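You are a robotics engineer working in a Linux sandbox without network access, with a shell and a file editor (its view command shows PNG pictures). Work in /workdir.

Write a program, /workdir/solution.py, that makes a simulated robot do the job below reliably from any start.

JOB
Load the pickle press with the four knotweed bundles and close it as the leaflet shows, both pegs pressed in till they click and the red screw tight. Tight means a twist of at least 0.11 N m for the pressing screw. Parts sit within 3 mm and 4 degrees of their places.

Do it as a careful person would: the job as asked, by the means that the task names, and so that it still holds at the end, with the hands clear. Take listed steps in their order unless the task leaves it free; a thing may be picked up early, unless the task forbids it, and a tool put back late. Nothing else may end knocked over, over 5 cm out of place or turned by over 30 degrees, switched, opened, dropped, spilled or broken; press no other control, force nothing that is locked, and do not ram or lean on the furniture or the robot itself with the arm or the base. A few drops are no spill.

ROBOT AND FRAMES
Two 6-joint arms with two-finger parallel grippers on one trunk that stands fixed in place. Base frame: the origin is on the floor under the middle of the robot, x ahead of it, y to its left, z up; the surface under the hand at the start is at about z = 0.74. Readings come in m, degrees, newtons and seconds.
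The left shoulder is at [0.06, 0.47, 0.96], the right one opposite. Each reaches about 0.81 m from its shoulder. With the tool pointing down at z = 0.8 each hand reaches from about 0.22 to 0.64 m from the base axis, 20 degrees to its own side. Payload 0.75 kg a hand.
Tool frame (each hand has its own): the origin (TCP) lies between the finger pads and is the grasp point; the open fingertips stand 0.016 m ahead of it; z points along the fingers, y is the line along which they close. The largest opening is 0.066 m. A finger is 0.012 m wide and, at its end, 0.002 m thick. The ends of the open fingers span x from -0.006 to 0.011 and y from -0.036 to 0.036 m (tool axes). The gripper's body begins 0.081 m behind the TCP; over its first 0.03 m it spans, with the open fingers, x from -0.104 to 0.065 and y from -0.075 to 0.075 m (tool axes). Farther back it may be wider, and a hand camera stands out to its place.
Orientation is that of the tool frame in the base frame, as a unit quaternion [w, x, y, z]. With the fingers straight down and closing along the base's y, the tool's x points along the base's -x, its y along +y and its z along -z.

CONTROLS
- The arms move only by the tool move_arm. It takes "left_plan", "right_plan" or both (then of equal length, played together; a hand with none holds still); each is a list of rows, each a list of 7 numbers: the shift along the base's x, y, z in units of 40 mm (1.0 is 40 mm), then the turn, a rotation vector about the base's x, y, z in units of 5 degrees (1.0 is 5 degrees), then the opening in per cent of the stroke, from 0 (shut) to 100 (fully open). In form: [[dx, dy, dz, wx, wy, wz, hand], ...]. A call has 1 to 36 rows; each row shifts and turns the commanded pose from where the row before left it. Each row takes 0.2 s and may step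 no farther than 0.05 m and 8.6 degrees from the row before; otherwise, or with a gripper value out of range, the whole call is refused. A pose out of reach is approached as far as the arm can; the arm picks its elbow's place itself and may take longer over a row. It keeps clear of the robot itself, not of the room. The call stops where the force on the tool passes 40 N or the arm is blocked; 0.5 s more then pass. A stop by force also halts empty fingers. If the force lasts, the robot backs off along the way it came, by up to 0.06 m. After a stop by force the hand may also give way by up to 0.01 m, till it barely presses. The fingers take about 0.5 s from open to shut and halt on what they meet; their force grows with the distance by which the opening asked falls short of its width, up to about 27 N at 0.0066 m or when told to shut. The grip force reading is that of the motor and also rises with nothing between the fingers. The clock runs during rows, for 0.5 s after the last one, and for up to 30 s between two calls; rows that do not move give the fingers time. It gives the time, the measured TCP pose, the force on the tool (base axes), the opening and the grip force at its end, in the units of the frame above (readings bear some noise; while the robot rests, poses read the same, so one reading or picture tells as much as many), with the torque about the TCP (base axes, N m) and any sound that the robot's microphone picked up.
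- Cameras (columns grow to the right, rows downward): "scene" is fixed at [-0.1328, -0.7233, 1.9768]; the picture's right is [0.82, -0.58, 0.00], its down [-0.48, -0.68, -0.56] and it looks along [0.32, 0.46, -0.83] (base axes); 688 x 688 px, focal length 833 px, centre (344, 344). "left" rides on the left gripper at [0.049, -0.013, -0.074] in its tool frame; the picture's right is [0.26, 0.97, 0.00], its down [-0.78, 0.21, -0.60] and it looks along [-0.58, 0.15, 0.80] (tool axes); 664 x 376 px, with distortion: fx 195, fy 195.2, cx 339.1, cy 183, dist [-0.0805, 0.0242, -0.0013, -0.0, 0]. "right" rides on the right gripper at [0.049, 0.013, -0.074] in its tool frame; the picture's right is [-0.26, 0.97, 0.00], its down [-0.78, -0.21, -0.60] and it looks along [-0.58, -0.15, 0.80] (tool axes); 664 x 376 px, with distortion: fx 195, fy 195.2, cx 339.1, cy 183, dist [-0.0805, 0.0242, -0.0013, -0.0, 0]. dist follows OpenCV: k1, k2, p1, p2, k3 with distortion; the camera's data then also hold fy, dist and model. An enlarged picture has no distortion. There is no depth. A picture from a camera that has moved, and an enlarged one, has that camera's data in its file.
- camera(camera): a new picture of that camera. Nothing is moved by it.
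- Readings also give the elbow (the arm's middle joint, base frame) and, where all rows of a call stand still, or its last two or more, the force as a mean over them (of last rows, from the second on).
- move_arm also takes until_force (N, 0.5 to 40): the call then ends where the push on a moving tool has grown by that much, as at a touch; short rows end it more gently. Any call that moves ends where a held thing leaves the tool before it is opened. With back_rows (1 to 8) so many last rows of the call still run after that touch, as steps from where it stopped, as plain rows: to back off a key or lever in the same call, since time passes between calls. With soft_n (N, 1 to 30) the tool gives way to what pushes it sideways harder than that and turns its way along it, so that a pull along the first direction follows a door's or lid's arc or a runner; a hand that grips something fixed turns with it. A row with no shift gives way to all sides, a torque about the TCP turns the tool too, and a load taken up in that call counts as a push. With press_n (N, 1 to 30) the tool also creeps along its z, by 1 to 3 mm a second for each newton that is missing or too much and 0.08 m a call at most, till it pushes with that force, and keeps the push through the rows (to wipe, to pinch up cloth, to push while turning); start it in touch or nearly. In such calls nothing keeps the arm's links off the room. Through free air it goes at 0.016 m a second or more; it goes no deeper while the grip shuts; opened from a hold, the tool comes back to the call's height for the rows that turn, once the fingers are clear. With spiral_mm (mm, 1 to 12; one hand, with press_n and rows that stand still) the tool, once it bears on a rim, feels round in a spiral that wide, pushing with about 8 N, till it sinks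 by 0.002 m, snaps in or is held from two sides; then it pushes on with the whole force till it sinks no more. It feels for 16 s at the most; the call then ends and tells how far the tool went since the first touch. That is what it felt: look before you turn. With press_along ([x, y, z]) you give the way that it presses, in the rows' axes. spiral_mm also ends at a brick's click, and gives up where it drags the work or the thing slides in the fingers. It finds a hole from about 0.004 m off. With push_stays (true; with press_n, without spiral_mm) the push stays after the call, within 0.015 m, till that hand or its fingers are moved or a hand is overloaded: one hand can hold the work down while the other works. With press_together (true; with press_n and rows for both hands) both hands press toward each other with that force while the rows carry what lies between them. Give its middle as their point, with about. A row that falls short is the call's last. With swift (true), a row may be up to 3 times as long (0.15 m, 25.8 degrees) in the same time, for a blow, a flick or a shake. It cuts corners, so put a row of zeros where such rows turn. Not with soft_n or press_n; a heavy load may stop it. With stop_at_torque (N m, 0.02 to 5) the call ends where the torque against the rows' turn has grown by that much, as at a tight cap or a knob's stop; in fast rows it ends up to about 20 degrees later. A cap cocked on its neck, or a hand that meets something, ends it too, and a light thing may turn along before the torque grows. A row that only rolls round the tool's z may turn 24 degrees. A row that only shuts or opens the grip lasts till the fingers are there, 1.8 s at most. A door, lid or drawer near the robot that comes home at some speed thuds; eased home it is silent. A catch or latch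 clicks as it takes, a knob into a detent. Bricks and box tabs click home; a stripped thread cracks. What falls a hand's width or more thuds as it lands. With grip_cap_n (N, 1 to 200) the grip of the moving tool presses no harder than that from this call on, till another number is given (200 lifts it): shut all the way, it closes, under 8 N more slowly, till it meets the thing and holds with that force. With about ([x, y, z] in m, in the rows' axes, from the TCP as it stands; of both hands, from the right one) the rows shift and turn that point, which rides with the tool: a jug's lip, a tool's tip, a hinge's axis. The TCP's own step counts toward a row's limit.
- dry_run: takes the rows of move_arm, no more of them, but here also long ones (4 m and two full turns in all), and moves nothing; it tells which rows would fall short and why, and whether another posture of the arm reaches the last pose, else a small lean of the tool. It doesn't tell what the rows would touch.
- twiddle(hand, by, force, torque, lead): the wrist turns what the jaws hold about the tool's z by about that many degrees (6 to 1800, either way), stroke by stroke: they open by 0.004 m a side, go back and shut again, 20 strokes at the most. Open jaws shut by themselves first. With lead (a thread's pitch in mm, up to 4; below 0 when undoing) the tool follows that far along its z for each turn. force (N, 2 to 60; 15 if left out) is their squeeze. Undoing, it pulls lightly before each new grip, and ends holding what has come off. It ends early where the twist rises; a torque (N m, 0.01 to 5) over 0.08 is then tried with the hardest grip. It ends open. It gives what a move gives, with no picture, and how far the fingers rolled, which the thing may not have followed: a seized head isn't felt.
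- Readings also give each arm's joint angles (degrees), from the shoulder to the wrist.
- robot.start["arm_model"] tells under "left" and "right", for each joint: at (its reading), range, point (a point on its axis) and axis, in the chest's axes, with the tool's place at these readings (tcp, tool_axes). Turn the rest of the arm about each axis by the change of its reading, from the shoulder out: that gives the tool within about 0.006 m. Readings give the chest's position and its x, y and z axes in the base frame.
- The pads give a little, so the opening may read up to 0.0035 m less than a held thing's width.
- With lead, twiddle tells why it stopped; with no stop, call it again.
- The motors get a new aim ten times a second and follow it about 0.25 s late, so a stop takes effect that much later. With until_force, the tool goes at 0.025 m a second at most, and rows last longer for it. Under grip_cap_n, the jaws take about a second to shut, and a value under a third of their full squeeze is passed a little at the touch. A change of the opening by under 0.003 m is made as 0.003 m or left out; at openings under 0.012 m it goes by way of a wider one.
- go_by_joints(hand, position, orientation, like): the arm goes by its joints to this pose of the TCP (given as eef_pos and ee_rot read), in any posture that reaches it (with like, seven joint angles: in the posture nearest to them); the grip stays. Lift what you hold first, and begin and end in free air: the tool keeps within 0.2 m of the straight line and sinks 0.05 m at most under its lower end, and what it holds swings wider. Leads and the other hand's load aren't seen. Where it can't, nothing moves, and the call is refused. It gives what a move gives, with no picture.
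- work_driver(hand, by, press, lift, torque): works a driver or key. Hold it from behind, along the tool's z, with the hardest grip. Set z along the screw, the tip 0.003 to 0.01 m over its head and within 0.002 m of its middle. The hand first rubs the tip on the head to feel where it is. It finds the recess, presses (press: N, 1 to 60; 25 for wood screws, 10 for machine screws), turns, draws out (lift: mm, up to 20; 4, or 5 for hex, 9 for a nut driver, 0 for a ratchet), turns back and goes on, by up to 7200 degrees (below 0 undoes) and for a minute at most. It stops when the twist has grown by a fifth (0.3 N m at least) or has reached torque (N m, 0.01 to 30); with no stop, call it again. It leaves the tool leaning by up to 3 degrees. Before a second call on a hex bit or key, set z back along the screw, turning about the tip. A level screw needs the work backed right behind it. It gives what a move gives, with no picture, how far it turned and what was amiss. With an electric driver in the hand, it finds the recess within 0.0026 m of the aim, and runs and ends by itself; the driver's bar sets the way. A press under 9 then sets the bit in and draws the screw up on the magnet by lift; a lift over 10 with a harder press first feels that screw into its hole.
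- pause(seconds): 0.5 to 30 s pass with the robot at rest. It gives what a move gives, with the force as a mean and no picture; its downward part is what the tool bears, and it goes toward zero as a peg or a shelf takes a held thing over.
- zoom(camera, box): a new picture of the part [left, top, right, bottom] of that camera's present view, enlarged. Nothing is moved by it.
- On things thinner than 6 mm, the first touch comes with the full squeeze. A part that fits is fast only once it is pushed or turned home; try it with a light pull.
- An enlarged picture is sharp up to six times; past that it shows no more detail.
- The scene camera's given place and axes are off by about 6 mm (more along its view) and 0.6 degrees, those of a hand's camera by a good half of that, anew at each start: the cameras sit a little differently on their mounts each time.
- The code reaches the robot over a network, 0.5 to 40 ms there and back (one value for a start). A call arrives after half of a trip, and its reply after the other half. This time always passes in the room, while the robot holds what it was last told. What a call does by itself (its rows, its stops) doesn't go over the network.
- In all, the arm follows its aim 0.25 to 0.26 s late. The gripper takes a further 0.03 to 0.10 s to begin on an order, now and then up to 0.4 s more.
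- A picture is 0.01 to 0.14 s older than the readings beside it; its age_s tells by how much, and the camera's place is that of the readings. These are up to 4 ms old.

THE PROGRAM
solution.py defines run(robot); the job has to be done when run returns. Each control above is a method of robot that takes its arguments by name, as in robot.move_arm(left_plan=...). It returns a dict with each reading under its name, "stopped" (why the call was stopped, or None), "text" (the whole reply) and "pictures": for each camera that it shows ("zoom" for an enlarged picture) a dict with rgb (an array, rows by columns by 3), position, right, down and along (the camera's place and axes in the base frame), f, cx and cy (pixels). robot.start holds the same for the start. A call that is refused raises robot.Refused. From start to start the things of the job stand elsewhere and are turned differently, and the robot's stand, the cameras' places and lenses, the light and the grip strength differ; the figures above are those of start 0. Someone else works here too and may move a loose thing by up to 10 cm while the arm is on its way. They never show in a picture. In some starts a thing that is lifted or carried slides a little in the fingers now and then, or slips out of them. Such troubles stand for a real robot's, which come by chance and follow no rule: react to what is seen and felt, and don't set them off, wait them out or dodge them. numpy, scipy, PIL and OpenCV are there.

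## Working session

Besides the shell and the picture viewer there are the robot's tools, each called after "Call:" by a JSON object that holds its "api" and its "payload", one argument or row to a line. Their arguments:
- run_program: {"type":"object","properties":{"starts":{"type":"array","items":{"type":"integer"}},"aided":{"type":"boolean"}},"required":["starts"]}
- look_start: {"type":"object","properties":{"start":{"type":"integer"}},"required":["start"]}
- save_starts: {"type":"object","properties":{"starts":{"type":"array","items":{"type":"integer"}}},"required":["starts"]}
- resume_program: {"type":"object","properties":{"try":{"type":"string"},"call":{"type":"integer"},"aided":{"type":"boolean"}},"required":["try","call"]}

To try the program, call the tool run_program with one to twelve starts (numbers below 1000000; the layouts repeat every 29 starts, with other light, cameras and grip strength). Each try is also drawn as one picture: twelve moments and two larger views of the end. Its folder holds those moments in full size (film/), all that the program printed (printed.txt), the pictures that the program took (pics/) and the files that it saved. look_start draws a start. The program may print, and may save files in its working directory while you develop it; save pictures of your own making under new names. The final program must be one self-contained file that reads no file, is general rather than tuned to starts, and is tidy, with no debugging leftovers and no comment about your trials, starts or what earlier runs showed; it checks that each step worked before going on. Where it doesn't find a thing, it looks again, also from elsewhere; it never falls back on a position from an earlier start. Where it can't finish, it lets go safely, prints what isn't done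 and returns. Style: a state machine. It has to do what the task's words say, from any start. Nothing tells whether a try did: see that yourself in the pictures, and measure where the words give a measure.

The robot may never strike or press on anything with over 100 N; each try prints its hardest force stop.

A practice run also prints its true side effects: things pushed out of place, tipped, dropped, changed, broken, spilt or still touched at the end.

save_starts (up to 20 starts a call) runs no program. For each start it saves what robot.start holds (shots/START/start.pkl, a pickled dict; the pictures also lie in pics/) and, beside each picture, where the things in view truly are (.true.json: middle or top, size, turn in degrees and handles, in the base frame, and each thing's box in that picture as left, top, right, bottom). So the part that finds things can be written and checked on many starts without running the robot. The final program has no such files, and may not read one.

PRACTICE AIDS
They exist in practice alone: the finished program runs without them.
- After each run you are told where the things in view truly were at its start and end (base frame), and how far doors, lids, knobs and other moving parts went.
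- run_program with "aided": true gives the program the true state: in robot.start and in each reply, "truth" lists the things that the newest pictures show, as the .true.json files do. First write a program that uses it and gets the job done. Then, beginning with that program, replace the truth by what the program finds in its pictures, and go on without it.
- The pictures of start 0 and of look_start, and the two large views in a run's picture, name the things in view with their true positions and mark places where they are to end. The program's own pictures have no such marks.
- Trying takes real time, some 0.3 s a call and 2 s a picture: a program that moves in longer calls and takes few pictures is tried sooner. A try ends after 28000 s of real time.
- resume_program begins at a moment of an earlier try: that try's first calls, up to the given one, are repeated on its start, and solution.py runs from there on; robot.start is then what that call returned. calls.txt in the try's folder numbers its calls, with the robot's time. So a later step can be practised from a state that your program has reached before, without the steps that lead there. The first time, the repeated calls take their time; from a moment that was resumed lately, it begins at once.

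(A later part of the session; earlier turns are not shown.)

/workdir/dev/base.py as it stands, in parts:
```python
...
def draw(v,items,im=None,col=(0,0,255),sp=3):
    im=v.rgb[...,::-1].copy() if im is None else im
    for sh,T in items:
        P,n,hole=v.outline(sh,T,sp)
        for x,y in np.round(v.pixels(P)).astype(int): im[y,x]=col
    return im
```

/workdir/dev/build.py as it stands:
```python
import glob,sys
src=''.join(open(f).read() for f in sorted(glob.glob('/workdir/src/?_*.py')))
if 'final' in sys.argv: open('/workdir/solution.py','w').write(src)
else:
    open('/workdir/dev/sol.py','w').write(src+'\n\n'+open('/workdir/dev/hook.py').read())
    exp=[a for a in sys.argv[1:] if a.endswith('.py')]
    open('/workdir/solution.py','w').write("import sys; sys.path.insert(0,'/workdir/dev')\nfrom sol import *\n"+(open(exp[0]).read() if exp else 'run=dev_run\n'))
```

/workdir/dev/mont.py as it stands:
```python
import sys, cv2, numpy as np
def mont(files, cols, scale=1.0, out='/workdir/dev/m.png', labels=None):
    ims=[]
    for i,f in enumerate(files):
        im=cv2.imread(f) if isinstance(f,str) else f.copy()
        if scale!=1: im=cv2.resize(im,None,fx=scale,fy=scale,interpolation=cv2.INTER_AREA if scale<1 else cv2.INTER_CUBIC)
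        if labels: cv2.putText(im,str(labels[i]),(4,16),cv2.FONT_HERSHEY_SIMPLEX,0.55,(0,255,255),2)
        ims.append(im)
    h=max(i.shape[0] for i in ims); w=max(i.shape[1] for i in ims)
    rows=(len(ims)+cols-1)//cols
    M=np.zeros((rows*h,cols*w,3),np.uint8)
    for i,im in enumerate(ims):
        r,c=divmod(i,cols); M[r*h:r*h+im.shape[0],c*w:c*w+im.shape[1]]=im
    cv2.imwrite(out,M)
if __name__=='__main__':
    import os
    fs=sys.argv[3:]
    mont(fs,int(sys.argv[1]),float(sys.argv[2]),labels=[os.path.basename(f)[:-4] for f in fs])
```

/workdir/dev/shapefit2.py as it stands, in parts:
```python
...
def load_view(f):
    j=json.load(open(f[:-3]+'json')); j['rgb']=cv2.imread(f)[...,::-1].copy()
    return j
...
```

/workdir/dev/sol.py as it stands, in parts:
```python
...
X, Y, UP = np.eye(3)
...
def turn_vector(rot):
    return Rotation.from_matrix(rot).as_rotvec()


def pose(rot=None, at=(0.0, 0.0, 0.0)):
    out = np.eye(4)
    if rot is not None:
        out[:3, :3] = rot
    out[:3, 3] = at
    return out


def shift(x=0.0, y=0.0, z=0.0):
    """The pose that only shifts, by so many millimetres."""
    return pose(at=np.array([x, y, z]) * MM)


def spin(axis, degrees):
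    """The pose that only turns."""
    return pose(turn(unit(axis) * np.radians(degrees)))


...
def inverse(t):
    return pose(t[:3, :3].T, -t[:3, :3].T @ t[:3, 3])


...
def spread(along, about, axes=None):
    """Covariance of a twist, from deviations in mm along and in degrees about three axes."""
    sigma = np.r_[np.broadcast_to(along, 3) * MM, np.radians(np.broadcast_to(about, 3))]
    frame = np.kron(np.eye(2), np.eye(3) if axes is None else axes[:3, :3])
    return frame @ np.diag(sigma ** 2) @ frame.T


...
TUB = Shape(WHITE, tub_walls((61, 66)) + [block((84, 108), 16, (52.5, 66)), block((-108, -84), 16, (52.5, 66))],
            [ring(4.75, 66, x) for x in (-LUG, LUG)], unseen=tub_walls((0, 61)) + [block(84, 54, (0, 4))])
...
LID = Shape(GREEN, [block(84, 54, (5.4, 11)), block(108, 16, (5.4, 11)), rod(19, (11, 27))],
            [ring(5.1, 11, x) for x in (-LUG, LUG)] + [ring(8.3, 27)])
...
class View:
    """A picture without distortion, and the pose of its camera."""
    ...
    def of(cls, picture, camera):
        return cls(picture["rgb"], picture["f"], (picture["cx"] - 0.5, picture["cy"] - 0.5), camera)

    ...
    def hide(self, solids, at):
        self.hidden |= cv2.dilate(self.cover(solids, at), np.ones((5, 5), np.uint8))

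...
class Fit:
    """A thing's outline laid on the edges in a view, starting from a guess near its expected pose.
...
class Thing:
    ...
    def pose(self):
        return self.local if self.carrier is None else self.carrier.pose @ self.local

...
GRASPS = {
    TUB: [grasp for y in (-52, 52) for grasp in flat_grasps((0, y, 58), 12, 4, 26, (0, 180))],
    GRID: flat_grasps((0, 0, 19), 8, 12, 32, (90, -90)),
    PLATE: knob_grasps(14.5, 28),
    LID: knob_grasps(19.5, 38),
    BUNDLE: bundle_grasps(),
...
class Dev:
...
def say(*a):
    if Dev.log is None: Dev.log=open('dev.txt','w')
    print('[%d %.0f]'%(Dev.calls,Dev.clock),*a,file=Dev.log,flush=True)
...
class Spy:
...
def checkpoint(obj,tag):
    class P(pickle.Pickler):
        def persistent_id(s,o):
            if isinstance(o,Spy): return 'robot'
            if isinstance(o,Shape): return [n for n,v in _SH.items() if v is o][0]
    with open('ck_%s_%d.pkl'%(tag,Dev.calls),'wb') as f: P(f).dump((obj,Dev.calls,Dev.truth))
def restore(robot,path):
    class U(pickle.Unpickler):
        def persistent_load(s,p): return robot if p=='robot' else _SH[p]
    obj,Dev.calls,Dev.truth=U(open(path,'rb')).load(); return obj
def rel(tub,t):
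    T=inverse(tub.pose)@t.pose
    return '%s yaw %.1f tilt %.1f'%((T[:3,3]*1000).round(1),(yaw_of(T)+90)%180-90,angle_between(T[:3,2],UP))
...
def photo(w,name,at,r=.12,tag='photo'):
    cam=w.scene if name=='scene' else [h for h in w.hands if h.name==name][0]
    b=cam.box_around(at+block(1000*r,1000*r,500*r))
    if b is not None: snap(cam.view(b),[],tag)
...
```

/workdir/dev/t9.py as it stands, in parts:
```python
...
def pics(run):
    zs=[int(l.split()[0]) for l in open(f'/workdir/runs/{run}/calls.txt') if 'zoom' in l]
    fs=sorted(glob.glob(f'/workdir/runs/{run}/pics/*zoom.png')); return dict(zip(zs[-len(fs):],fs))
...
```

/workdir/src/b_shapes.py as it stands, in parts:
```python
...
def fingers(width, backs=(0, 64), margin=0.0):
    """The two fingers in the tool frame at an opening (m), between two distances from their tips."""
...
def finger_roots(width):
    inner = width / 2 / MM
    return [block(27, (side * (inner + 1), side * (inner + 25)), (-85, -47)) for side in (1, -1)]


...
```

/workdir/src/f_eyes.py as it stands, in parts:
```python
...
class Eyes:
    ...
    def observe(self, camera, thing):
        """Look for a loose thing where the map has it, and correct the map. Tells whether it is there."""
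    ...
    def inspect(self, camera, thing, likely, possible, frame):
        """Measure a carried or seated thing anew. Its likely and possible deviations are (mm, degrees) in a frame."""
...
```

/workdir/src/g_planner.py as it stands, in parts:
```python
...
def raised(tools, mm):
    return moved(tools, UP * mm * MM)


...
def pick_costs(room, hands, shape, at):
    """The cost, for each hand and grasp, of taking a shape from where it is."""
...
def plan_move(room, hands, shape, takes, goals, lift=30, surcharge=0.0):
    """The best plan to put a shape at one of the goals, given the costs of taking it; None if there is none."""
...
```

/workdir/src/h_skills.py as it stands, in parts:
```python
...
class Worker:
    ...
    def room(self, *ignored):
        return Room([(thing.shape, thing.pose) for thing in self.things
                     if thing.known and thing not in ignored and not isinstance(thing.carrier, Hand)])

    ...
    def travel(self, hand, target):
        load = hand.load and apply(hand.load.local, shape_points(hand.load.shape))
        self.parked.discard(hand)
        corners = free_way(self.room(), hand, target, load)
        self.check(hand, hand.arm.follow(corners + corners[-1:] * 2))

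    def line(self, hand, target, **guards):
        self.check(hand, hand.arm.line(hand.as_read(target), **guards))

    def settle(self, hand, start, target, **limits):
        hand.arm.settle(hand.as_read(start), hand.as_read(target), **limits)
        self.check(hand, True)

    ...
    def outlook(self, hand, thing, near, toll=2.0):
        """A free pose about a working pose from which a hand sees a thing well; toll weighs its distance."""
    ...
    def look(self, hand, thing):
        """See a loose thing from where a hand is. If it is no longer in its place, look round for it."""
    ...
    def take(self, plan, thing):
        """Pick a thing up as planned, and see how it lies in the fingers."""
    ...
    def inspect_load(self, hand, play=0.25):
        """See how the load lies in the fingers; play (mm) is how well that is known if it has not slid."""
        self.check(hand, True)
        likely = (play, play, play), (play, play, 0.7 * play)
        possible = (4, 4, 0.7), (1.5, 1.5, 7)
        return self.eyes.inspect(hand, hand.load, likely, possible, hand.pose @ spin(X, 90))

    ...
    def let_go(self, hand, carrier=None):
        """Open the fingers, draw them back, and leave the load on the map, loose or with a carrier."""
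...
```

View /workdir/start0/pics/000_scene.png

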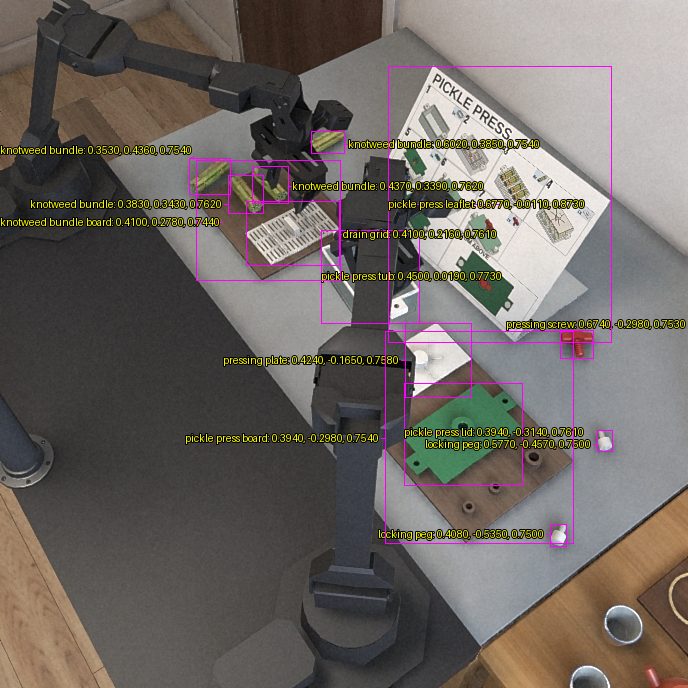

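```bash
cd /workdir; ls dev/*.png runs/021_start4 runs/021_start4/v | head -120; tail -40 runs/021_start4/dev.txt; cat shots/4/pics/000_scene.true.json | head -c 3000
```

```text
dev/m.png
dev/m1.png

runs/021_start4:
calls.txt
ck_bundles_241.pkl
ck_plate_274.pkl
dev.txt
film
film.png
pics
printed.txt
solution.py
v

runs/021_start4/v:
0098_left_bundle3.jpg
0102_left_bundle3.jpg
0106_left_bundle3.jpg
0109_left_bundle3.jpg
0111_left_bundle3.jpg
0112_left_tub.jpg
0115_left_tub.jpg
0122_photo.jpg
0123_photo.jpg
0127_left_tub.jpg
0128_left_bundle3.jpg
0131_left_bundle1.jpg
0135_left_bundle1.jpg
0138_left_bundle1.jpg
0141_left_bundle1.jpg
0143_left_bundle1.jpg
0144_left_tub.jpg
0147_left_tub.jpg
0154_photo.jpg
0155_photo.jpg
0159_left_tub.jpg
0160_left_bundle1.jpg
0164_left_bundle0.jpg
0168_left_bundle0.jpg
0173_left_bundle0.jpg
0176_left_bundle0.jpg
0178_left_bundle0.jpg
0179_left_tub.jpg
0182_left_tub.jpg
0193_photo.jpg
0194_photo.jpg
0198_left_tub.jpg
0199_left_bundle0.jpg
0202_left_bundle2.jpg
0206_left_bundle2.jpg
0210_left_bundle2.jpg
0213_left_bundle2.jpg
0215_left_bundle2.jpg
0216_left_tub.jpg
0219_left_tub.jpg
0228_photo.jpg
0229_photo.jpg
0233_left_tub.jpg
0234_left_bundle2.jpg
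0236_left_tub.jpg
0237_left_grid.jpg
0238_left_bundle0.jpg
0239_left_bundle1.jpg
0240_left_bundle2.jpg
0241_left_bundle3.jpg
0245_right_plate.jpg
0249_right_plate.jpg
0252_right_plate.jpg
0255_right_plate.jpg
0257_right_plate.jpg
0258_right_tub.jpg
0261_right_tub.jpg
0268_photo.jpg
0269_photo.jpg
0273_right_tub.jpg
0274_right_plate.jpg
[240 340]  measure left bundle2 span 8/10 match 0.87 shown 0.89 surp 0.8 [-1.1 -0.6 -1.6 -0.6  1.2  0.1] err [ 1.   0.4 -4.1] yaw 0.5
[240 340] FINAL bundle2 [-22.6   2.6  20.1] yaw -0.8 tilt 1.1
[241 340]  measure left bundle3 span 8/10 match 0.87 shown 1.00 surp 1.6 [ 2.1  0.9 -4.  -0.2 -0.8  0.2] err [ 2.4  0.2 -5.9] yaw -0.3
[241 340] FINAL bundle3 [61.3  1.7 17. ] yaw 2.4 tilt 1.0
[241 340] drop 0 [-0.    0.    0.02]
[242 346] travel left [0.09 0.24 1.  ] q [-82. 102. 112.  -0.  79.  -2.] bias [ 0.6  2.  -0.4 -0.   1.   2. ]
[243 347] KEY right joints allow a turn about the tool's z of [170.0, -170.0]
[243 347] grip right 46.0 -> 46.0 0.0
[244 354] travel right [ 0.32 -0.15  0.84] q [ 45.  61. 104.  21.  38. 117.] bias [0. 0. 0. 0. 0. 0.]
[245 354]  measure right plate span 36/11 match 1.00 shown 0.83 surp 1.6 [-2.   4.8 -1.9 -2.1 -3.   3.4] err [-1.   1.9 -1.7] yaw 4.2
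[246 355] travel right [ 0.37 -0.14  0.81] q [ 43.  52.  94.  17.  39. 114.] bias [ 2.8 -3.1  3.   2.1  2.9 -3.4]
[248 360] settle right lag [-0.1 -0.1 -0.5] trim [-0.6 -0.1 -0.   3.1 -0.7 -3.2]
[249 360]  measure right plate span 4/2 match 1.00 shown 0.75 surp 0.6 [-0.5  0.5  0.1 -0.1 -0.   0.1] err [-1.3 -0.4  0.2] yaw 0.8
[250 362] settle right lag [0.5 0.4 0.7] trim [-0.6 -0.1 -0.   3.1 -0.7 -3.2]
[251 364] line right [ 367.8 -123.3  770.5] lag [-0.3  0.8  0.3] F [-2.7 -3.3  2. ] w 46.0
[252 364]  measure right plate span 3/1 match 0.99 shown 0.71 surp 0.8 [-0.3 -0.1  0.3 -0.   0.1  0.2] err [-1.1 -0.8  0.5] yaw 0.9
[253 365] grip right 0.0 -> 26.9 32.8
[254 367] line right [ 366.1 -124.7  790.6] lag [1.9 1.8 4.8] F [ 3.   2.7 -4. ] w 26.9
[254 367] TOOK plate right yaw lean roll 270 18 0 cost 1.6
[255 367]  measure right plate span 10/18 match 0.99 shown 0.69 surp 0.4 [-0.2 -0.1  0.2 -0.2  0.1  0.4] err [ 0.  -1.1 -0.7] yaw 0.7
[255 367] inhand True [-0.1 -0.1 -0.8  0.3 -0.3 -0.3]
[256 370] travel right [0.42 0.03 0.84] q [ 50.  20.  28.  15.  74. 113.] bias [ 3.6 -3.5  2.8  2.2  3.1 -3.4]
[257 370]  measure right plate span 10/18 match 0.99 shown 0.69 surp 0.2 [-0.2  0.1 -0.2 -0.2 -0.  -0. ] err [ 1.7  0.8 -2.7] yaw -1.2
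[257 370] inhand True [-0.2 -0.2 -0.7  0.5 -0.2 -0.3]
[258 370]  measure right tub span 14/3 match 0.86 shown 0.50 surp 1.5 [ 3.7  2.  -1.8  0.2 -0.1 -1. ] err [ 2.9  2.3 -2.5] yaw -0.7
[259 372] travel right [0.36 0.05 0.85] q [ 56.  25.  38.  13.  68. 119.] bias [ 1.1 -4.4  4.4  2.   3.2 -2.7]
[260 374] settle right lag [ 1.3 -1.2  5.3] trim [-0.2  0.7  0.5  1.3 -0.9 -0.8]
[261 374]  measure right tub span 3/2 match 0.92 shown 0.27 surp 1.4 [-0.1 -0.6  1.   0.6 -0.6 -0.2] err [-0.1 -0.3  0.1] yaw -0.0
[261 374] True
[266 385] settle right lag [ 0.2 -0.1 -0.1] trim [-0.4  0.8  0.1  1.7 -0.6 -1.3]
[267 386] line right [363.5  49.5 822.7] lag [-1.  -1.3 -5.6] F [ 0.3 -1.7  4.9] w 26.9
[267 386] 25.60694168835742
[267 386] held [ 1.4  1.1 61. ] yaw -0.2 tilt 0.5
[270 388] grip right 32.0 -> 32.0 0.1
[271 390] line right [365.3  37.2 862. ] lag [ 1.7 -0.4  3.1] F [ 4.5  5.4 -1.9] w 32.0
[272 391] travel right [ 0.38 -0.    0.86] q [ 52.  36.  54.  14.  62. 115.] bias [ 1.6 -3.4  3.7  1.6  3.6 -2.4]
[273 391]  measure right tub span 4/1 match 0.94 shown 0.76 surp 0.8 [-0.1 -0.2  0.6  0.2 -0.   0.3] err [-0.4 -0.1 -0.3] yaw 0.5
[273 391] True
[274 391]  measure right plate span 8/10 match 0.99 shown 0.88 surp 0.7 [ 0.8 -0.7 -1.1 -1.1 -0.3  0.3] err [-0.9  0.1 -2. ] yaw 0.2
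[274 391] PLACED plate [ 1.8  1.3 34.4] yaw 0.0 tilt 0.7
{"time_s": 0.0, "things": [{"name": "pickle press tub", "centre": [0.409, 0.067, 0.773], "size": [0.216, 0.108, 0.066], "yaw": -143.0, "tilt": 0, "foot_top_z": [0.74, 0.806], "box": [222, 305, 349, 398]}, {"name": "drain grid", "centre": [0.391, 0.267, 0.761], "size": [0.156, 0.096, 0.026], "yaw": 0.0, "tilt": 0, "foot_top_z": [0.748, 0.774], "box": [187, 422, 308, 515]}, {"name": "knotweed bundle", "centre": [0.306, 0.415, 0.762], "size": [0.03, 0.088, 0.027], "yaw": 11.0, "tilt": 0, "foot_top_z": [0.748, 0.775], "box": [235, 545, 273, 617]}, {"name": "knotweed bundle", "centre": [0.364, 0.394, 0.762], "size": [0.03, 0.088, 0.027], "yaw": -2.0, "tilt": 0, "foot_top_z": [0.748, 0.775], "box": [198, 517, 248, 585]}, {"name": "knotweed bundle", "centre": [0.418, 0.39, 0.762], "size": [0.03, 0.088, 0.027], "yaw": 1.0, "tilt": 0, "foot_top_z": [0.748, 0.775], "box": [166, 500, 214, 566]}, {"name": "knotweed bundle", "centre": [0.507, 0.439, 0.761], "size": [0.03, 0.088, 0.027], "yaw": 131.0, "tilt": 11, "foot_top_z": [0.739, 0.783], "box": [83, 520, 150, 562]}, {"name": "pressing plate", "centre": [0.368, -0.116, 0.758], "size": [0.156, 0.096, 0.021], "yaw": 2.0, "tilt": 0, "foot_top_z": [0.748, 0.769], "box": [365, 268, 406, 317]}, {"name": "pickle press lid", "centre": [0.387, -0.248, 0.761], "size": [0.216, 0.108, 0.027], "yaw": 3.0, "tilt": 0, "foot_top_z": [0.748, 0.775], "box": [337, 197, 430, 261]}, {"name": "locking peg", "centre": [0.348, -0.361, 0.758], "size": [0.02, 0.02, 0.031], "yaw": -87.0, "tilt": 90, "foot_top_z": [0.748, 0.768], "box": [405, 186, 417, 202]}, {"name": "locking peg", "centre": [0.539, -0.077, 0.75], "size": [0.02, 0.02, 0.031], "yaw": -104.0, "tilt": 90, "foot_top_z": [0.74, 0.76], "box":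 [251, 265, 267, 281]}, {"name": "pressing screw", "centre": [0.337, -0.459, 0.753], "size": [0.056, 0.026, 0.049], "yaw": 33.0, "tilt": 90, "foot_top_z": [0.74, 0.766], "box": [417, 152, 444, 175]}, {"name": "pickle press board", "centre": [0.386, -0.232, 0.754], "size": [0.32, 0.23, 0.028], "yaw": -87.0, "tilt": 0, "foot_top_z": [0.74, 0.768], "box": [287, 169, 450, 321]}, {"name": "knotweed bundle board", "centre": [0.391, 0.329, 0.744], "size": [0.25, 0.22, 0.008], "yaw": -90.0, "tilt": 0, "foot_top_z": [0.74, 0.748], "box": [119, 408, 331, 619]}, {"name": "pickle press leaflet", "centre": [0.679, 0.041, 0.873], "size": [0.42, 0.193, 0.265], "yaw": -89.0, "tilt": 0, "foot_top_z": [0.74, 1.005], "box": [0, 95, 250, 416]}]}
```

```bash
cd /workdir; cat > dev/x4.py <<'EOF'
def run(robot):
    robot=Spy(robot); w=restore(robot,'/workdir/runs/021_start4/ck_plate_274.pkl'); N=w.N
    t=N['lid']; tub=N['tub']; room=w.room(t); entry=8
    seats=np.array([shift(z=60.6)@spin(UP,a) for a in (0,180)])
    p=plan_move(room,w.hands,t.shape,pick_costs(room,w.hands,t.shape,t.pose),tub.pose@seats,entry+20,np.array([g.cost for g in GRASPS[t.shape]]))
    h=p.hand; seat=inverse(tub.pose)@p.goal
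    w.take(p,t); w.inspect_load(h,.7)
    photo(w,'scene',t.pose[:3,3],.12); photo(w,h.name,t.pose[:3,3],.12)
    tgt=lambda mm=0: raised(tub.pose@seat@inverse(t.local),mm)
    w.travel(h,w.outlook(h,tub,tgt(entry+12))); w.inspect_load(h); w.look(h,tub)
    w.travel(h,tgt(entry+20)); w.settle(h,tgt(entry+20),tgt(entry+4),tries=1); say(w.eyes.observe(h,tub))
    photo(w,'scene',t.pose[:3,3],.12)
    w.settle(h,tgt(entry+20),tgt(entry+4))
    for x in (6,4,2,0,-2,-4,-6):
        w.line(h,tgt(x)); say('held',rel(tub,t))
    photo(w,h.name,t.pose[:3,3],.1); photo(w,'scene',t.pose[:3,3],.1)
    w.let_go(h,tub); t.local[2,3]=seat[2,3]
    w.travel(h,w.outlook(h,t,h.pose)); say(w.eyes.observe(h,tub))
    w.eyes.inspect(h,t,((2,2,.7),(1,1,2)),((3,3,3),(3,3,4)),tub.pose); say('PLACED',t.name,rel(tub,t))
    say(Dev.truth[LID],Dev.truth[TUB])
    checkpoint(w,'lid')
EOF
python3 dev/build.py dev/x4.py
```

```text
(no output)
```

Call:
{"api": "resume_program", "payload": {
  "try": "021_start4",
  "call": 274,
  "aided": true
}}

```text
start 4: the program ran to its end; ended at 455 s after 42 calls; force stops 0; side effects: none; picture: runs/022_start4/film.png
truly, at the start (base frame, m): pickle press tub middle [0.409, 0.067, 0.773], turned -143.0 degrees; drain grid middle [0.391, 0.267, 0.761], turned 0.0 degrees; knotweed bundle middle [0.306, 0.415, 0.762], turned 11.0 degrees; knotweed bundle middle [0.364, 0.394, 0.762], turned -2.0 degrees; knotweed bundle middle [0.418, 0.39, 0.762], turned 1.0 degrees; knotweed bundle middle [0.507, 0.439, 0.761], turned 131.0 degrees; pressing plate middle [0.368, -0.116, 0.758], turned 2.0 degrees; pickle press lid middle [0.387, -0.248, 0.761], turned 3.0 degrees; locking peg middle [0.348, -0.361, 0.758], turned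 -87.0 degrees; locking peg middle [0.539, -0.077, 0.75], turned -104.0 degrees; pressing screw middle [0.337, -0.459, 0.753], turned 33.0 degrees; pickle press board middle [0.386, -0.232, 0.754], turned -87.0 degrees; knotweed bundle board middle [0.391, 0.329, 0.744], turned -90.0 degrees; pickle press leaflet middle [0.679, 0.041, 0.873], turned -89.0 degrees
truly, at the end (base frame, m): pickle press tub middle [0.329, 0.051, 0.773], turned -152.0 degrees; drain grid middle [0.327, 0.052, 0.757], turned -152.0 degrees; knotweed bundle middle [0.348, 0.061, 0.762], turned 28.0 degrees; knotweed bundle middle [0.308, 0.042, 0.762], turned -152.0 degrees; pressing plate middle [0.33, 0.053, 0.786], turned 28.0 degrees; pickle press lid middle [0.36, 0.059, 0.819], turned -147.0 degrees; locking peg middle [0.346, -0.361, 0.758], turned -177.0 degrees; locking peg middle [0.539, -0.077, 0.75], turned -104.0 degrees; pressing screw middle [0.337, -0.459, 0.753], turned 33.0 degrees; pickle press board middle [0.386, -0.232, 0.754], turned -87.0 degrees; pickle press leaflet middle [0.679, 0.041, 0.873], turned -89.0 degrees; knotweed bundle board middle [0.391, 0.329, 0.744], turned -90.0 degrees
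```

```bash
cd /workdir; cat runs/022_start4/dev.txt | cut -c1-260; python3 dev/mont.py 3 0.6 runs/022_start4/v/*.jpg
```

```text
[275 393] KEY left_mean force [0.29, -0.46, -0.2]
[275 393] KEY right_mean force [6.64, 7.79, -1.46]
[275 393] KEY right joints allow a turn about the tool's z of [60.0, -290.0]
[275 393] grip right 56.0 -> 55.8 0.1
[276 400] travel right [ 0.39 -0.22  0.84] q [ 45.  51.  85. -15.  68. -43.] bias [ 1.7 -3.1  3.5  1.5  3.6 -2.6]
[277 400]  measure right lid span 16/4 match 0.97 shown 0.88 surp 2.1 [2.9 2.8 3.5 0.5 1.7 1.1] err [2.6 1.3 4. ] yaw 1.0
[278 402] travel right [ 0.39 -0.23  0.82] q [ 44.  49.  85. -15.  65. -45.] bias [-2.2 -4.4  0.   1.1  2.1 -3.5]
[280 406] settle right lag [ 0.4 -0.3  0.1] trim [ 0.5  0.3  0.6 -1.5 -1.4  1.5]
[281 406]  measure right lid span 3/1 match 0.99 shown 0.84 surp 1.5 [-0.2  0.8  0.2 -0.1  0.3  0.3] err [ 0.6 -0.1  0.8] yaw 0.4
[282 408] settle right lag [ 0.4 -0.  -0.1] trim [ 0.5  0.3  0.6 -1.5 -1.4  1.5]
[283 410] line right [ 386.8 -243.2  776.1] lag [0.7 0.  0.3] F [1.3 1.  1.5] w 55.8
[284 410]  measure right lid span 3/1 match 1.00 shown 0.80 surp 1.3 [-0.2  0.4 -0.   0.   0.3  0.3] err [ 0.6 -0.3  0.6] yaw 0.4
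[285 411] grip right 0.0 -> 37.4 33.0
[286 413] line right [ 383.4 -245.8  797.6] lag [3.5 2.1 3.4] F [ 2.6  2.2 -4.6] w 37.4
[286 413] TOOK lid right yaw lean roll 90 18 0 cost 1.0
[287 413]  measure right lid span 10/18 match 0.92 shown 0.79 surp 0.2 [-0.1  0.3 -0.1  0.3  0.3  0.1] err [ 0.6 -0.8 -0.3] yaw 0.3
[287 413] inhand True [-0.2  0.2 -0.3 -0.1 -0.  -0.2]
[291 424] travel right [0.42 0.03 0.85] q [ 50.  17.  21.  11.  79. 118.] bias [-2.1 -5.3 -0.1  1.4  1.9 -3.8]
[292 424]  measure right lid span 10/18 match 0.13 shown 0.78 surp 2.6 [ 2.  -6.5 -3.6 11.4  3.6  0.5] err [  1.1 -11.6  -2.9] yaw -16.0
[292 424] inhand False [-0.2  0.2 -0.3 -0.1 -0.  -0.2]
[293 424]  measure right tub span 16/4 match 0.87 shown 0.40 surp 1.8 [ 0.6 -0.4 -5.6 -0.8 -1.  -1.4] err [ 0.  -0.  -6.6] yaw -1.2
[294 425] travel right [0.36 0.05 0.85] q [ 57.  25.  36.   9.  70. 125.] bias [-0.8 -4.9  3.5  2.1  2.8 -2.5]
[295 427] settle right lag [-4.7  2.5  0.8] trim [ 0.2  0.2  0.7  1.1 -1.2 -1.5]
[296 427]  measure right tub span 4/2 match 0.00 shown 0.00 surp 0.0 [4.2 0.  0.  0.  0.  0.8] err [35.5  3.3 -1.3] yaw -8.0
[296 427] False
[302 439] settle right lag [ 1.7 -0.6  1.5] trim [-0.4  0.5  0.6  1.3 -0.8 -0.7]
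[303 441] line right [360.6  50.  837.6] lag [ 1.2 -1.7 -4.4] F [-2.4 -2.4  9.7] w 36.3
[303 441] held [-0.5  2.2 71. ] yaw -0.1 tilt 0.4
[304 442] line right [360.7  50.  837.6] lag [ 1.1 -1.7 -6.4] F [-1.8 -2.4 10.5] w 36.3
[304 442] held [-0.5  2.1 71. ] yaw -0.1 tilt 0.4
[305 444] line right [360.8  50.2 837.5] lag [ 1.  -1.9 -8.3] F [-2.3 -3.5 12.8] w 36.3
[305 444] held [-0.3  2.4 70.9] yaw -0.1 tilt 0.5
[306 445] line right [361.4  50.9 837.5] lag [  0.4  -2.6 -10.3] F [ 1.1  0.2 15.2] w 36.3
[306 445] held [ 0.6  2.9 71. ] yaw -0.3 tilt 0.6
[307 447] line right [361.6  51.1 837.5] lag [  0.2  -2.8 -12.3] F [-1.2 -3.  15.9] w 36.3
[307 447] held [ 0.9  3.1 71. ] yaw -0.3 tilt 0.8
[308 448] line right [361.6  51.4 837.6] lag [  0.2  -3.1 -14.4] F [-3.  -4.5 15.6] w 36.3
[308 448] held [ 1.   3.4 71.1] yaw -0.3 tilt 0.9
[309 450] line right [362.2  52.7 837.3] lag [ -0.4  -4.4 -16.1] F [-0.1  0.7 18.4] w 36.3
[309 450] held [ 2.1  4.6 70.8] yaw -0.5 tilt 1.3
[312 451] grip right 42.0 -> 42.5 0.9
[313 453] line right [365.6  37.8 869.8] lag [0.5 1.5 9.8] F [ 0.4  1.  -3.1] w 42.1
[314 454] travel right [0.37 0.04 0.87] q [ 55.  29.  39.  12.  71. 121.] bias [-0.8 -4.9  3.5  2.1  2.8 -2.5]
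[315 454]  measure right tub span 5/2 match 0.03 shown 0.09 surp 0.0 [ 0. -0.  0. -0.  0.  0.] err [31.3  2.3 -1.3] yaw -8.8
[315 454] False
[316 454]  measure right lid span 8/10 match 0.32 shown 0.80 surp 3.6 [-1.6 -2.7  0.7  0.4  4.  12.6] err [-1.2 -2.6 -5.5] yaw -1.7
[316 454] PLACED lid [ 2.   5.4 60.6] yaw -0.5 tilt 1.4
[316 454] [{'name': 'pickle press lid', 'centre': [0.36, 0.059, 0.819], 'size': [0.216, 0.108, 0.027], 'yaw': -147.0, 'tilt': 0, 'foot_top_z': [0.806, 0.833]}] [{'name': 'pickle press tub', 'centre': [0.329, 0.051, 0.773], 'size': [0.216, 0.108, 0.066], 'yaw':
```

View /workdir/dev/m.png

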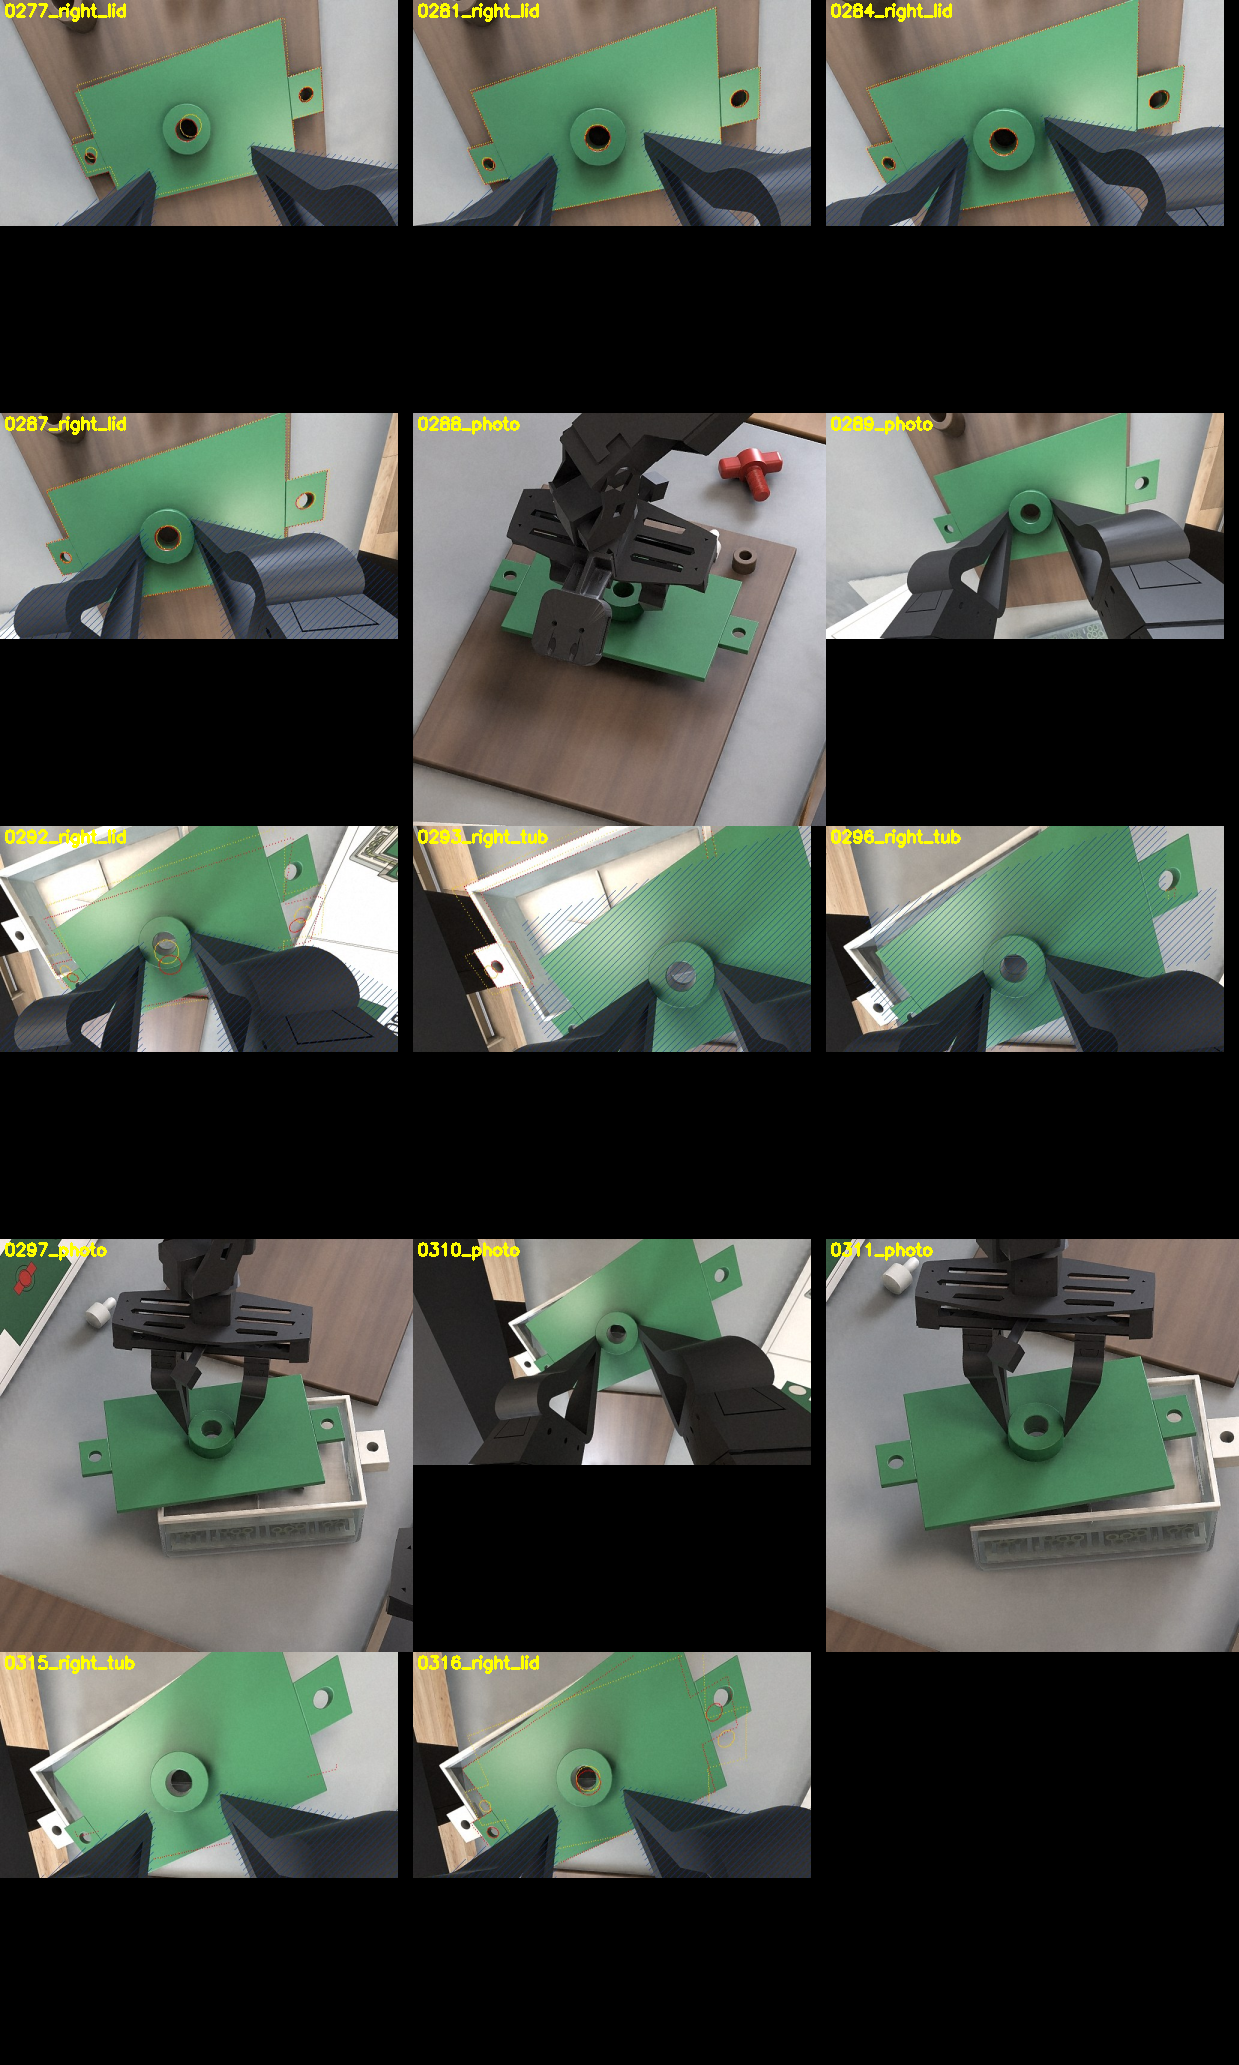

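```bash
cd /workdir; tail -45 runs/022_start4/calls.txt | cut -c1-200; ls runs/022_start4/film; cat dev/t9.py dev/shapefit2.py | head -80
```

```text
272 391.3 s move_arm
273 391.3 s zoom
274 391.5 s zoom
275 392.9 s move_arm
276 400.1 s move_arm
277 400.1 s zoom
278 401.5 s move_arm
279 403.7 s move_arm
280 406.0 s move_arm
281 406.0 s zoom
282 408.0 s move_arm
283 409.8 s move_arm
284 409.8 s zoom
285 411.0 s move_arm
286 412.7 s move_arm
287 412.8 s zoom
288 413.0 s zoom
289 413.0 s zoom
290 421.2 s move_arm
291 423.5 s move_arm
292 423.5 s zoom
293 423.7 s zoom
294 425.3 s move_arm
295 427.4 s move_arm
296 427.4 s zoom
297 427.5 s zoom
298 429.9 s move_arm
299 432.2 s move_arm
300 434.5 s move_arm
301 436.9 s move_arm
302 439.2 s move_arm
303 440.7 s move_arm
304 442.2 s move_arm
305 443.8 s move_arm
306 445.3 s move_arm
307 446.8 s move_arm
308 448.3 s move_arm
309 449.9 s move_arm
310 449.9 s zoom
311 449.9 s zoom
312 451.1 s move_arm
313 453.2 s move_arm
314 454.5 s move_arm
315 454.5 s zoom
316 454.7 s zoom
00_127s.png
01_147s.png
02_170s.png
03_190s.png
04_214s.png
05_239s.png
06_267s.png
07_299s.png
08_333s.png
09_374s.png
10_421s.png
11_455s.png
from shapefit2 import *
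import sol
def pics(run):
    zs=[int(l.split()[0]) for l in open(f'/workdir/runs/{run}/calls.txt') if 'zoom' in l]
    fs=sorted(glob.glob(f'/workdir/runs/{run}/pics/*zoom.png')); return dict(zip(zs[-len(fs):],fs))
if __name__=='__main__':
    w=sol.restore(None,'/workdir/runs/017_start4/ck_grid_95.pkl'); h=w.hands[0]; P=pics('020_start4'); ims=[]
    for c,roll,back,wd in ((107,-29,4,35.9),(216,-29,6.5,32.4),(189,0,7,38.2)):
        j=load_view(P[c]); v=View.of(j,h.mount); g=Grasp((0,0,0),back,27,36,90,0,roll); T=inverse(g.tool)
        v.hide(fingers(wd/1000,margin=.7),np.eye(4)); f=Fit(v,BUNDLE,T,spread((3,1,3),(3,1.5,1))); f=Fit(v,BUNDLE,T,spread((3,1,4),(4,1.5,1)),f.pose)
        im=draw(v,[(BUNDLE,T)],col=(0,255,255)); im=draw(v,[(BUNDLE,f.pose)],im)
        for p in fingers(wd/1000,(0,30)): cv2.polylines(im,[v.pixels(v.hull(apply(inverse(v.camera),p))).round().astype(np.int32)],True,(255,0,255))
        ims.append(cv2.resize(im[20:370,220:450],None,fx=2.1,fy=2.1,interpolation=cv2.INTER_CUBIC))
    cv2.imwrite('/workdir/dev/m.png',np.hstack(ims))
from base import *
import json,inspect
def load_view(f):
    j=json.load(open(f[:-3]+'json')); j['rgb']=cv2.imread(f)[...,::-1].copy()
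    return j
def truths(start): return json.load(open(f'/workdir/shots/{start}/pics/000_scene.true.json'))['things']
def shapefit(fn,obs,free,prior=spread(3,3),its=6):
    par={k:v.default for k,v in inspect.signature(fn).parameters.items()}; obs=[list(o)+[o[1]] for o in obs]
    for it in range(its):
        rows=[];rs=[];ws=[]; sh=fn(**par); N=len(free)+6*len(obs); H=np.zeros((N,N)); H[:len(free),:len(free)]=np.eye(len(free))*.5; b=np.zeros(N); ms=[]
        for i,o in enumerate(obs):
            v,T0,T=o; f=Fit(v,sh,T0,prior,T); T=o[2]=f.pose; ms.append(f.match)
            P,n,hole=v.outline(sh,T,2); off,st=v.edges(sh.tones,P,n,hole,8 if it<3 else 4); uv=v.pixels(P)
            J=np.zeros((len(P),N))
            for j,k in enumerate(free):
                P2,n2,h2=v.outline(fn(**{**par,k:par[k]+.3}),T,0.7); uv2=v.pixels(P2)
                d=np.linalg.norm(uv[:,None]-uv2[None],axis=2)+5*(n@n2.T<.9); m=d.argmin(1)
                J[:,j]=((uv2[m]-uv)*n).sum(1)/.3*(d.min(1)<4)
            sl=slice(len(free)+6*i,len(free)+6*i+6); J[:,sl]=v.gradients(P,n,T[:3,3]); H[sl,sl]=np.linalg.inv(prior); b[sl]=-H[sl,sl]@f.twist
            rows.append(J); rs.append(off); ws.append(np.clip(st/.12,0,1)*min(.5,40/len(P)))
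        J,r,w=np.vstack(rows),np.concatenate(rs),np.concatenate(ws); x=np.zeros(N)
        for sc in (6,4,3,2):
            ww=w/(1+((r-J@x)/sc)**2); x=np.linalg.solve(J.T@(J*ww[:,None])+H,J.T@(ww*r)+b)
        for j,k in enumerate(free): par[k]+=x[j]
    print(fn.__name__,{k:round(float(par[k]),2) for k in free},np.round(ms,2))
    return [draw(v,[(fn(**par),T)]) for v,_,T in obs]
def scene_obs(kind,sh,runs=('017_start4','016_start1','006_start29','008_start11')):
    obs=[]
    for r in runs:
        ts=[t for t in truths(r.split('start')[1]) if KIND[t['name']] is kind and (t['tilt']<2 or kind is not BUNDLE)]
        for f in sorted(glob.glob(f'/workdir/runs/{r}/pics/*zoom.png')):
            j=load_view(f)
            if j['rgb'].shape[0]!=688 or j['f']<3000: continue
            v=View.of(j,camera_pose(j))
            for t in ts:
                T=truth_pose(t); uv=v.project(T[:3,3])
                if norm(uv-344)<110:
                    d=norm(T[:3,3]-v.camera[:3,3]); v=v.coarser(d/.25e-3)
                    ps=[T] if kind is not PEG else [turned(moved(spin(UP,0)@sh.rest@shift(z=8),np.array(t['centre'])-[0,0,.01]),UP,a) for a in range(0,360,8)]
                    sc,G=Sweep(v,sh,.001,d).peaks(ps,(X,Y),.028)[0]; fit=Fit(v,sh,G,spread(3,3))
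                    if fit.match>.3: obs.append((v,fit.pose))
    return obs
def bundle(r=4.9,s=10.,a0=43.,a1=43.,a2=43.,a3=43.,a4=43.,a5=43.,b0=43.,b1=43.,b2=43.,b3=43.,b4=43.,b5=43.,d=0.,sz=0.):
    A=(a0,a1,a2,a3,a4,a5);B=(b0,b1,b2,b3,b4,b5)
    st=[apply(spin(X,90),rod(r,(-A[i]-d,B[i]+d),s*np.cos(np.radians(60*i)),(s+sz)*np.sin(np.radians(60*i)),16)) for i in range(6)]+[apply(spin(X,90),rod(9,(-40,40),0,0,12))]
    return Shape(STALK,st,rest=shift(z=13.66))
def bundle_h(r=4.9,s=10.,L=43.):
    return Shape(STALK,[apply(spin(X,90),np.vstack([rod(r,(-L,L),s*np.cos(a),s*np.sin(a),12) for a in np.radians(range(0,360,60))]))],rest=shift(z=13.66))
if __name__=='__main__':
    obs=scene_obs(BUNDLE,BUNDLE); print(len(obs))
    shapefit(bundle_h,obs,['r','s','L'])
    shapefit(bundle,obs,['r','s','d'])
    o=shapefit(bundle,obs,['r','s']+[c+str(i) for c in 'ab' for i in range(6)])
    mont(o[:12],4,.55)
```

View /workdir/runs/022_start4/film.png

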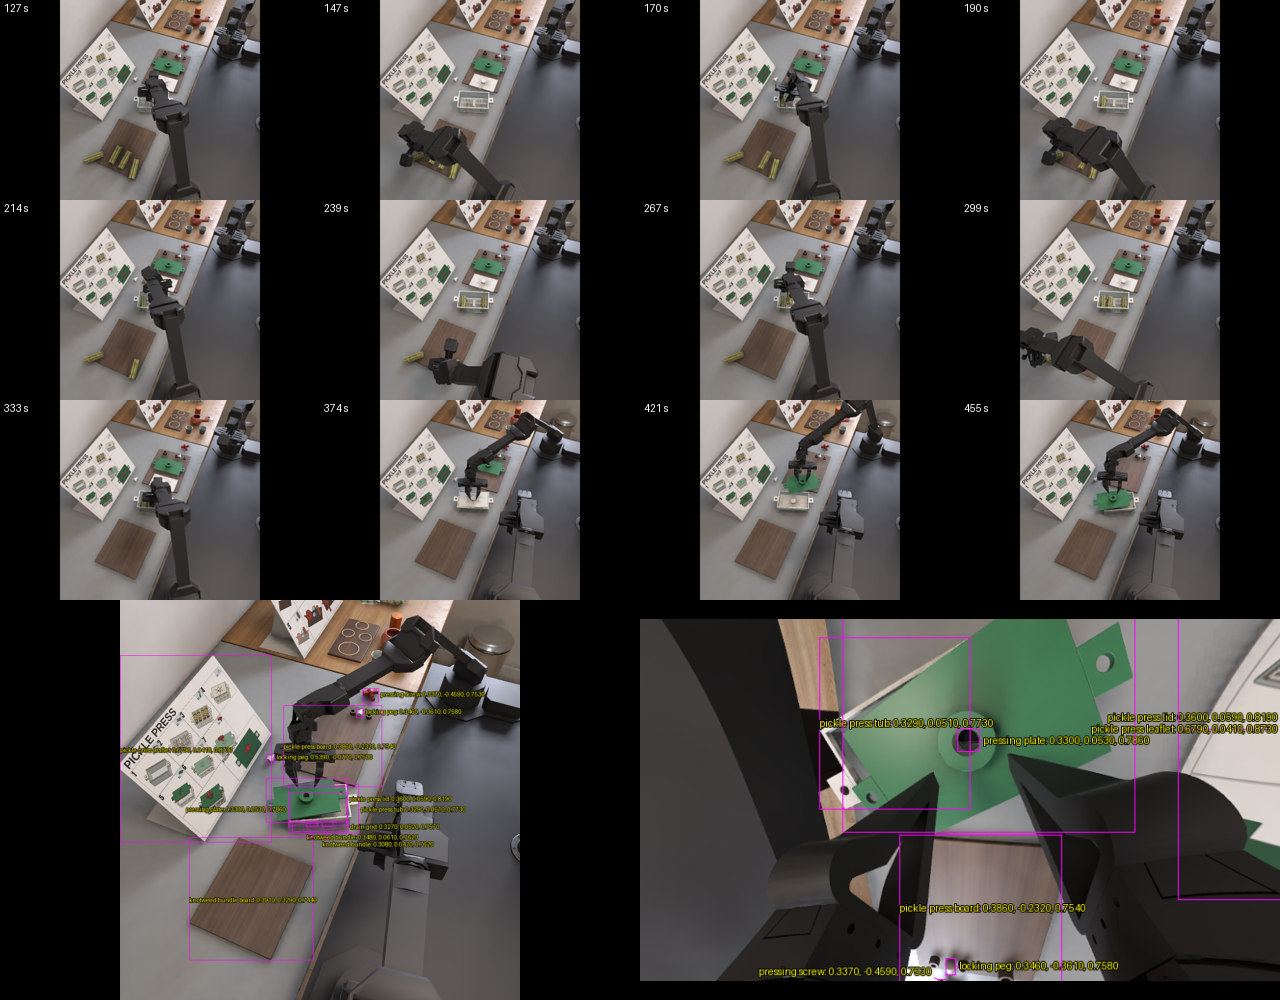

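```bash
cd /workdir/dev; cat > t12.py <<'EOF'
from t9 import *
w=sol.restore(None,'/workdir/runs/022_start4/ck_lid_316.pkl'); h=w.hands[1]; P=pics('022_start4'); ims=[]
g=[g for g in GRASPS[LID] if g.yaw==90 and g.lean==18][0]; T=inverse(g.tool)
for c in (287,292,293,296,310):
    j=load_view(P[c]); v=View.of(j,h.mount); v.hide(fingers(.037,margin=.7)+finger_roots(.037),np.eye(4))
    best=None
    for a in range(-30,31,6):
      for b in range(-24,25,8):
        for d in (-10,0,10):
          G=T@shift(z=19)@spin(UP,a)@spin(X,b)@spin(Y,d)@shift(z=-19)
          f=Fit(v,LID,G,spread(5,10))
          if best is None or f.match>best.match: best=f
    D=inverse(T@shift(z=19))@best.pose@shift(z=19)
    print(c,best.match,D[:3,3]*1000,np.degrees(turn_vector(D[:3,:3])))
    ims.append(draw(v,[(LID,best.pose)]))
mont(ims,3,.7)
EOF
python3 t12.py; python3 - <<'EOF'
import cv2
im=cv2.imread('/workdir/runs/022_start4/film/10_421s.png'); print(im.shape); cv2.imwrite('/workdir/dev/m1.png',cv2.resize(im[100:420,120:440],None,fx=2.5,fy=2.5,interpolation=cv2.INTER_CUBIC))
EOF
```

```text
287 0.9246753246753247 [0.02 0.27 0.22] [0.02 0.28 0.14]
292 0.8871951219512195 [ 0.49 -3.49 -4.72] [ 0.77  0.57 14.8 ]
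293 0.89272030651341 [ 0.7  -3.65 -4.37] [ 1.32  0.75 14.73]
296 0.8930348258706468 [ 0.53 -3.69 -4.23] [-2.91  0.4  14.67]
310 0.9007633587786259 [ 0.26 -3.35 -4.06] [ 0.31  0.52 14.82]
(400, 640, 3)
```

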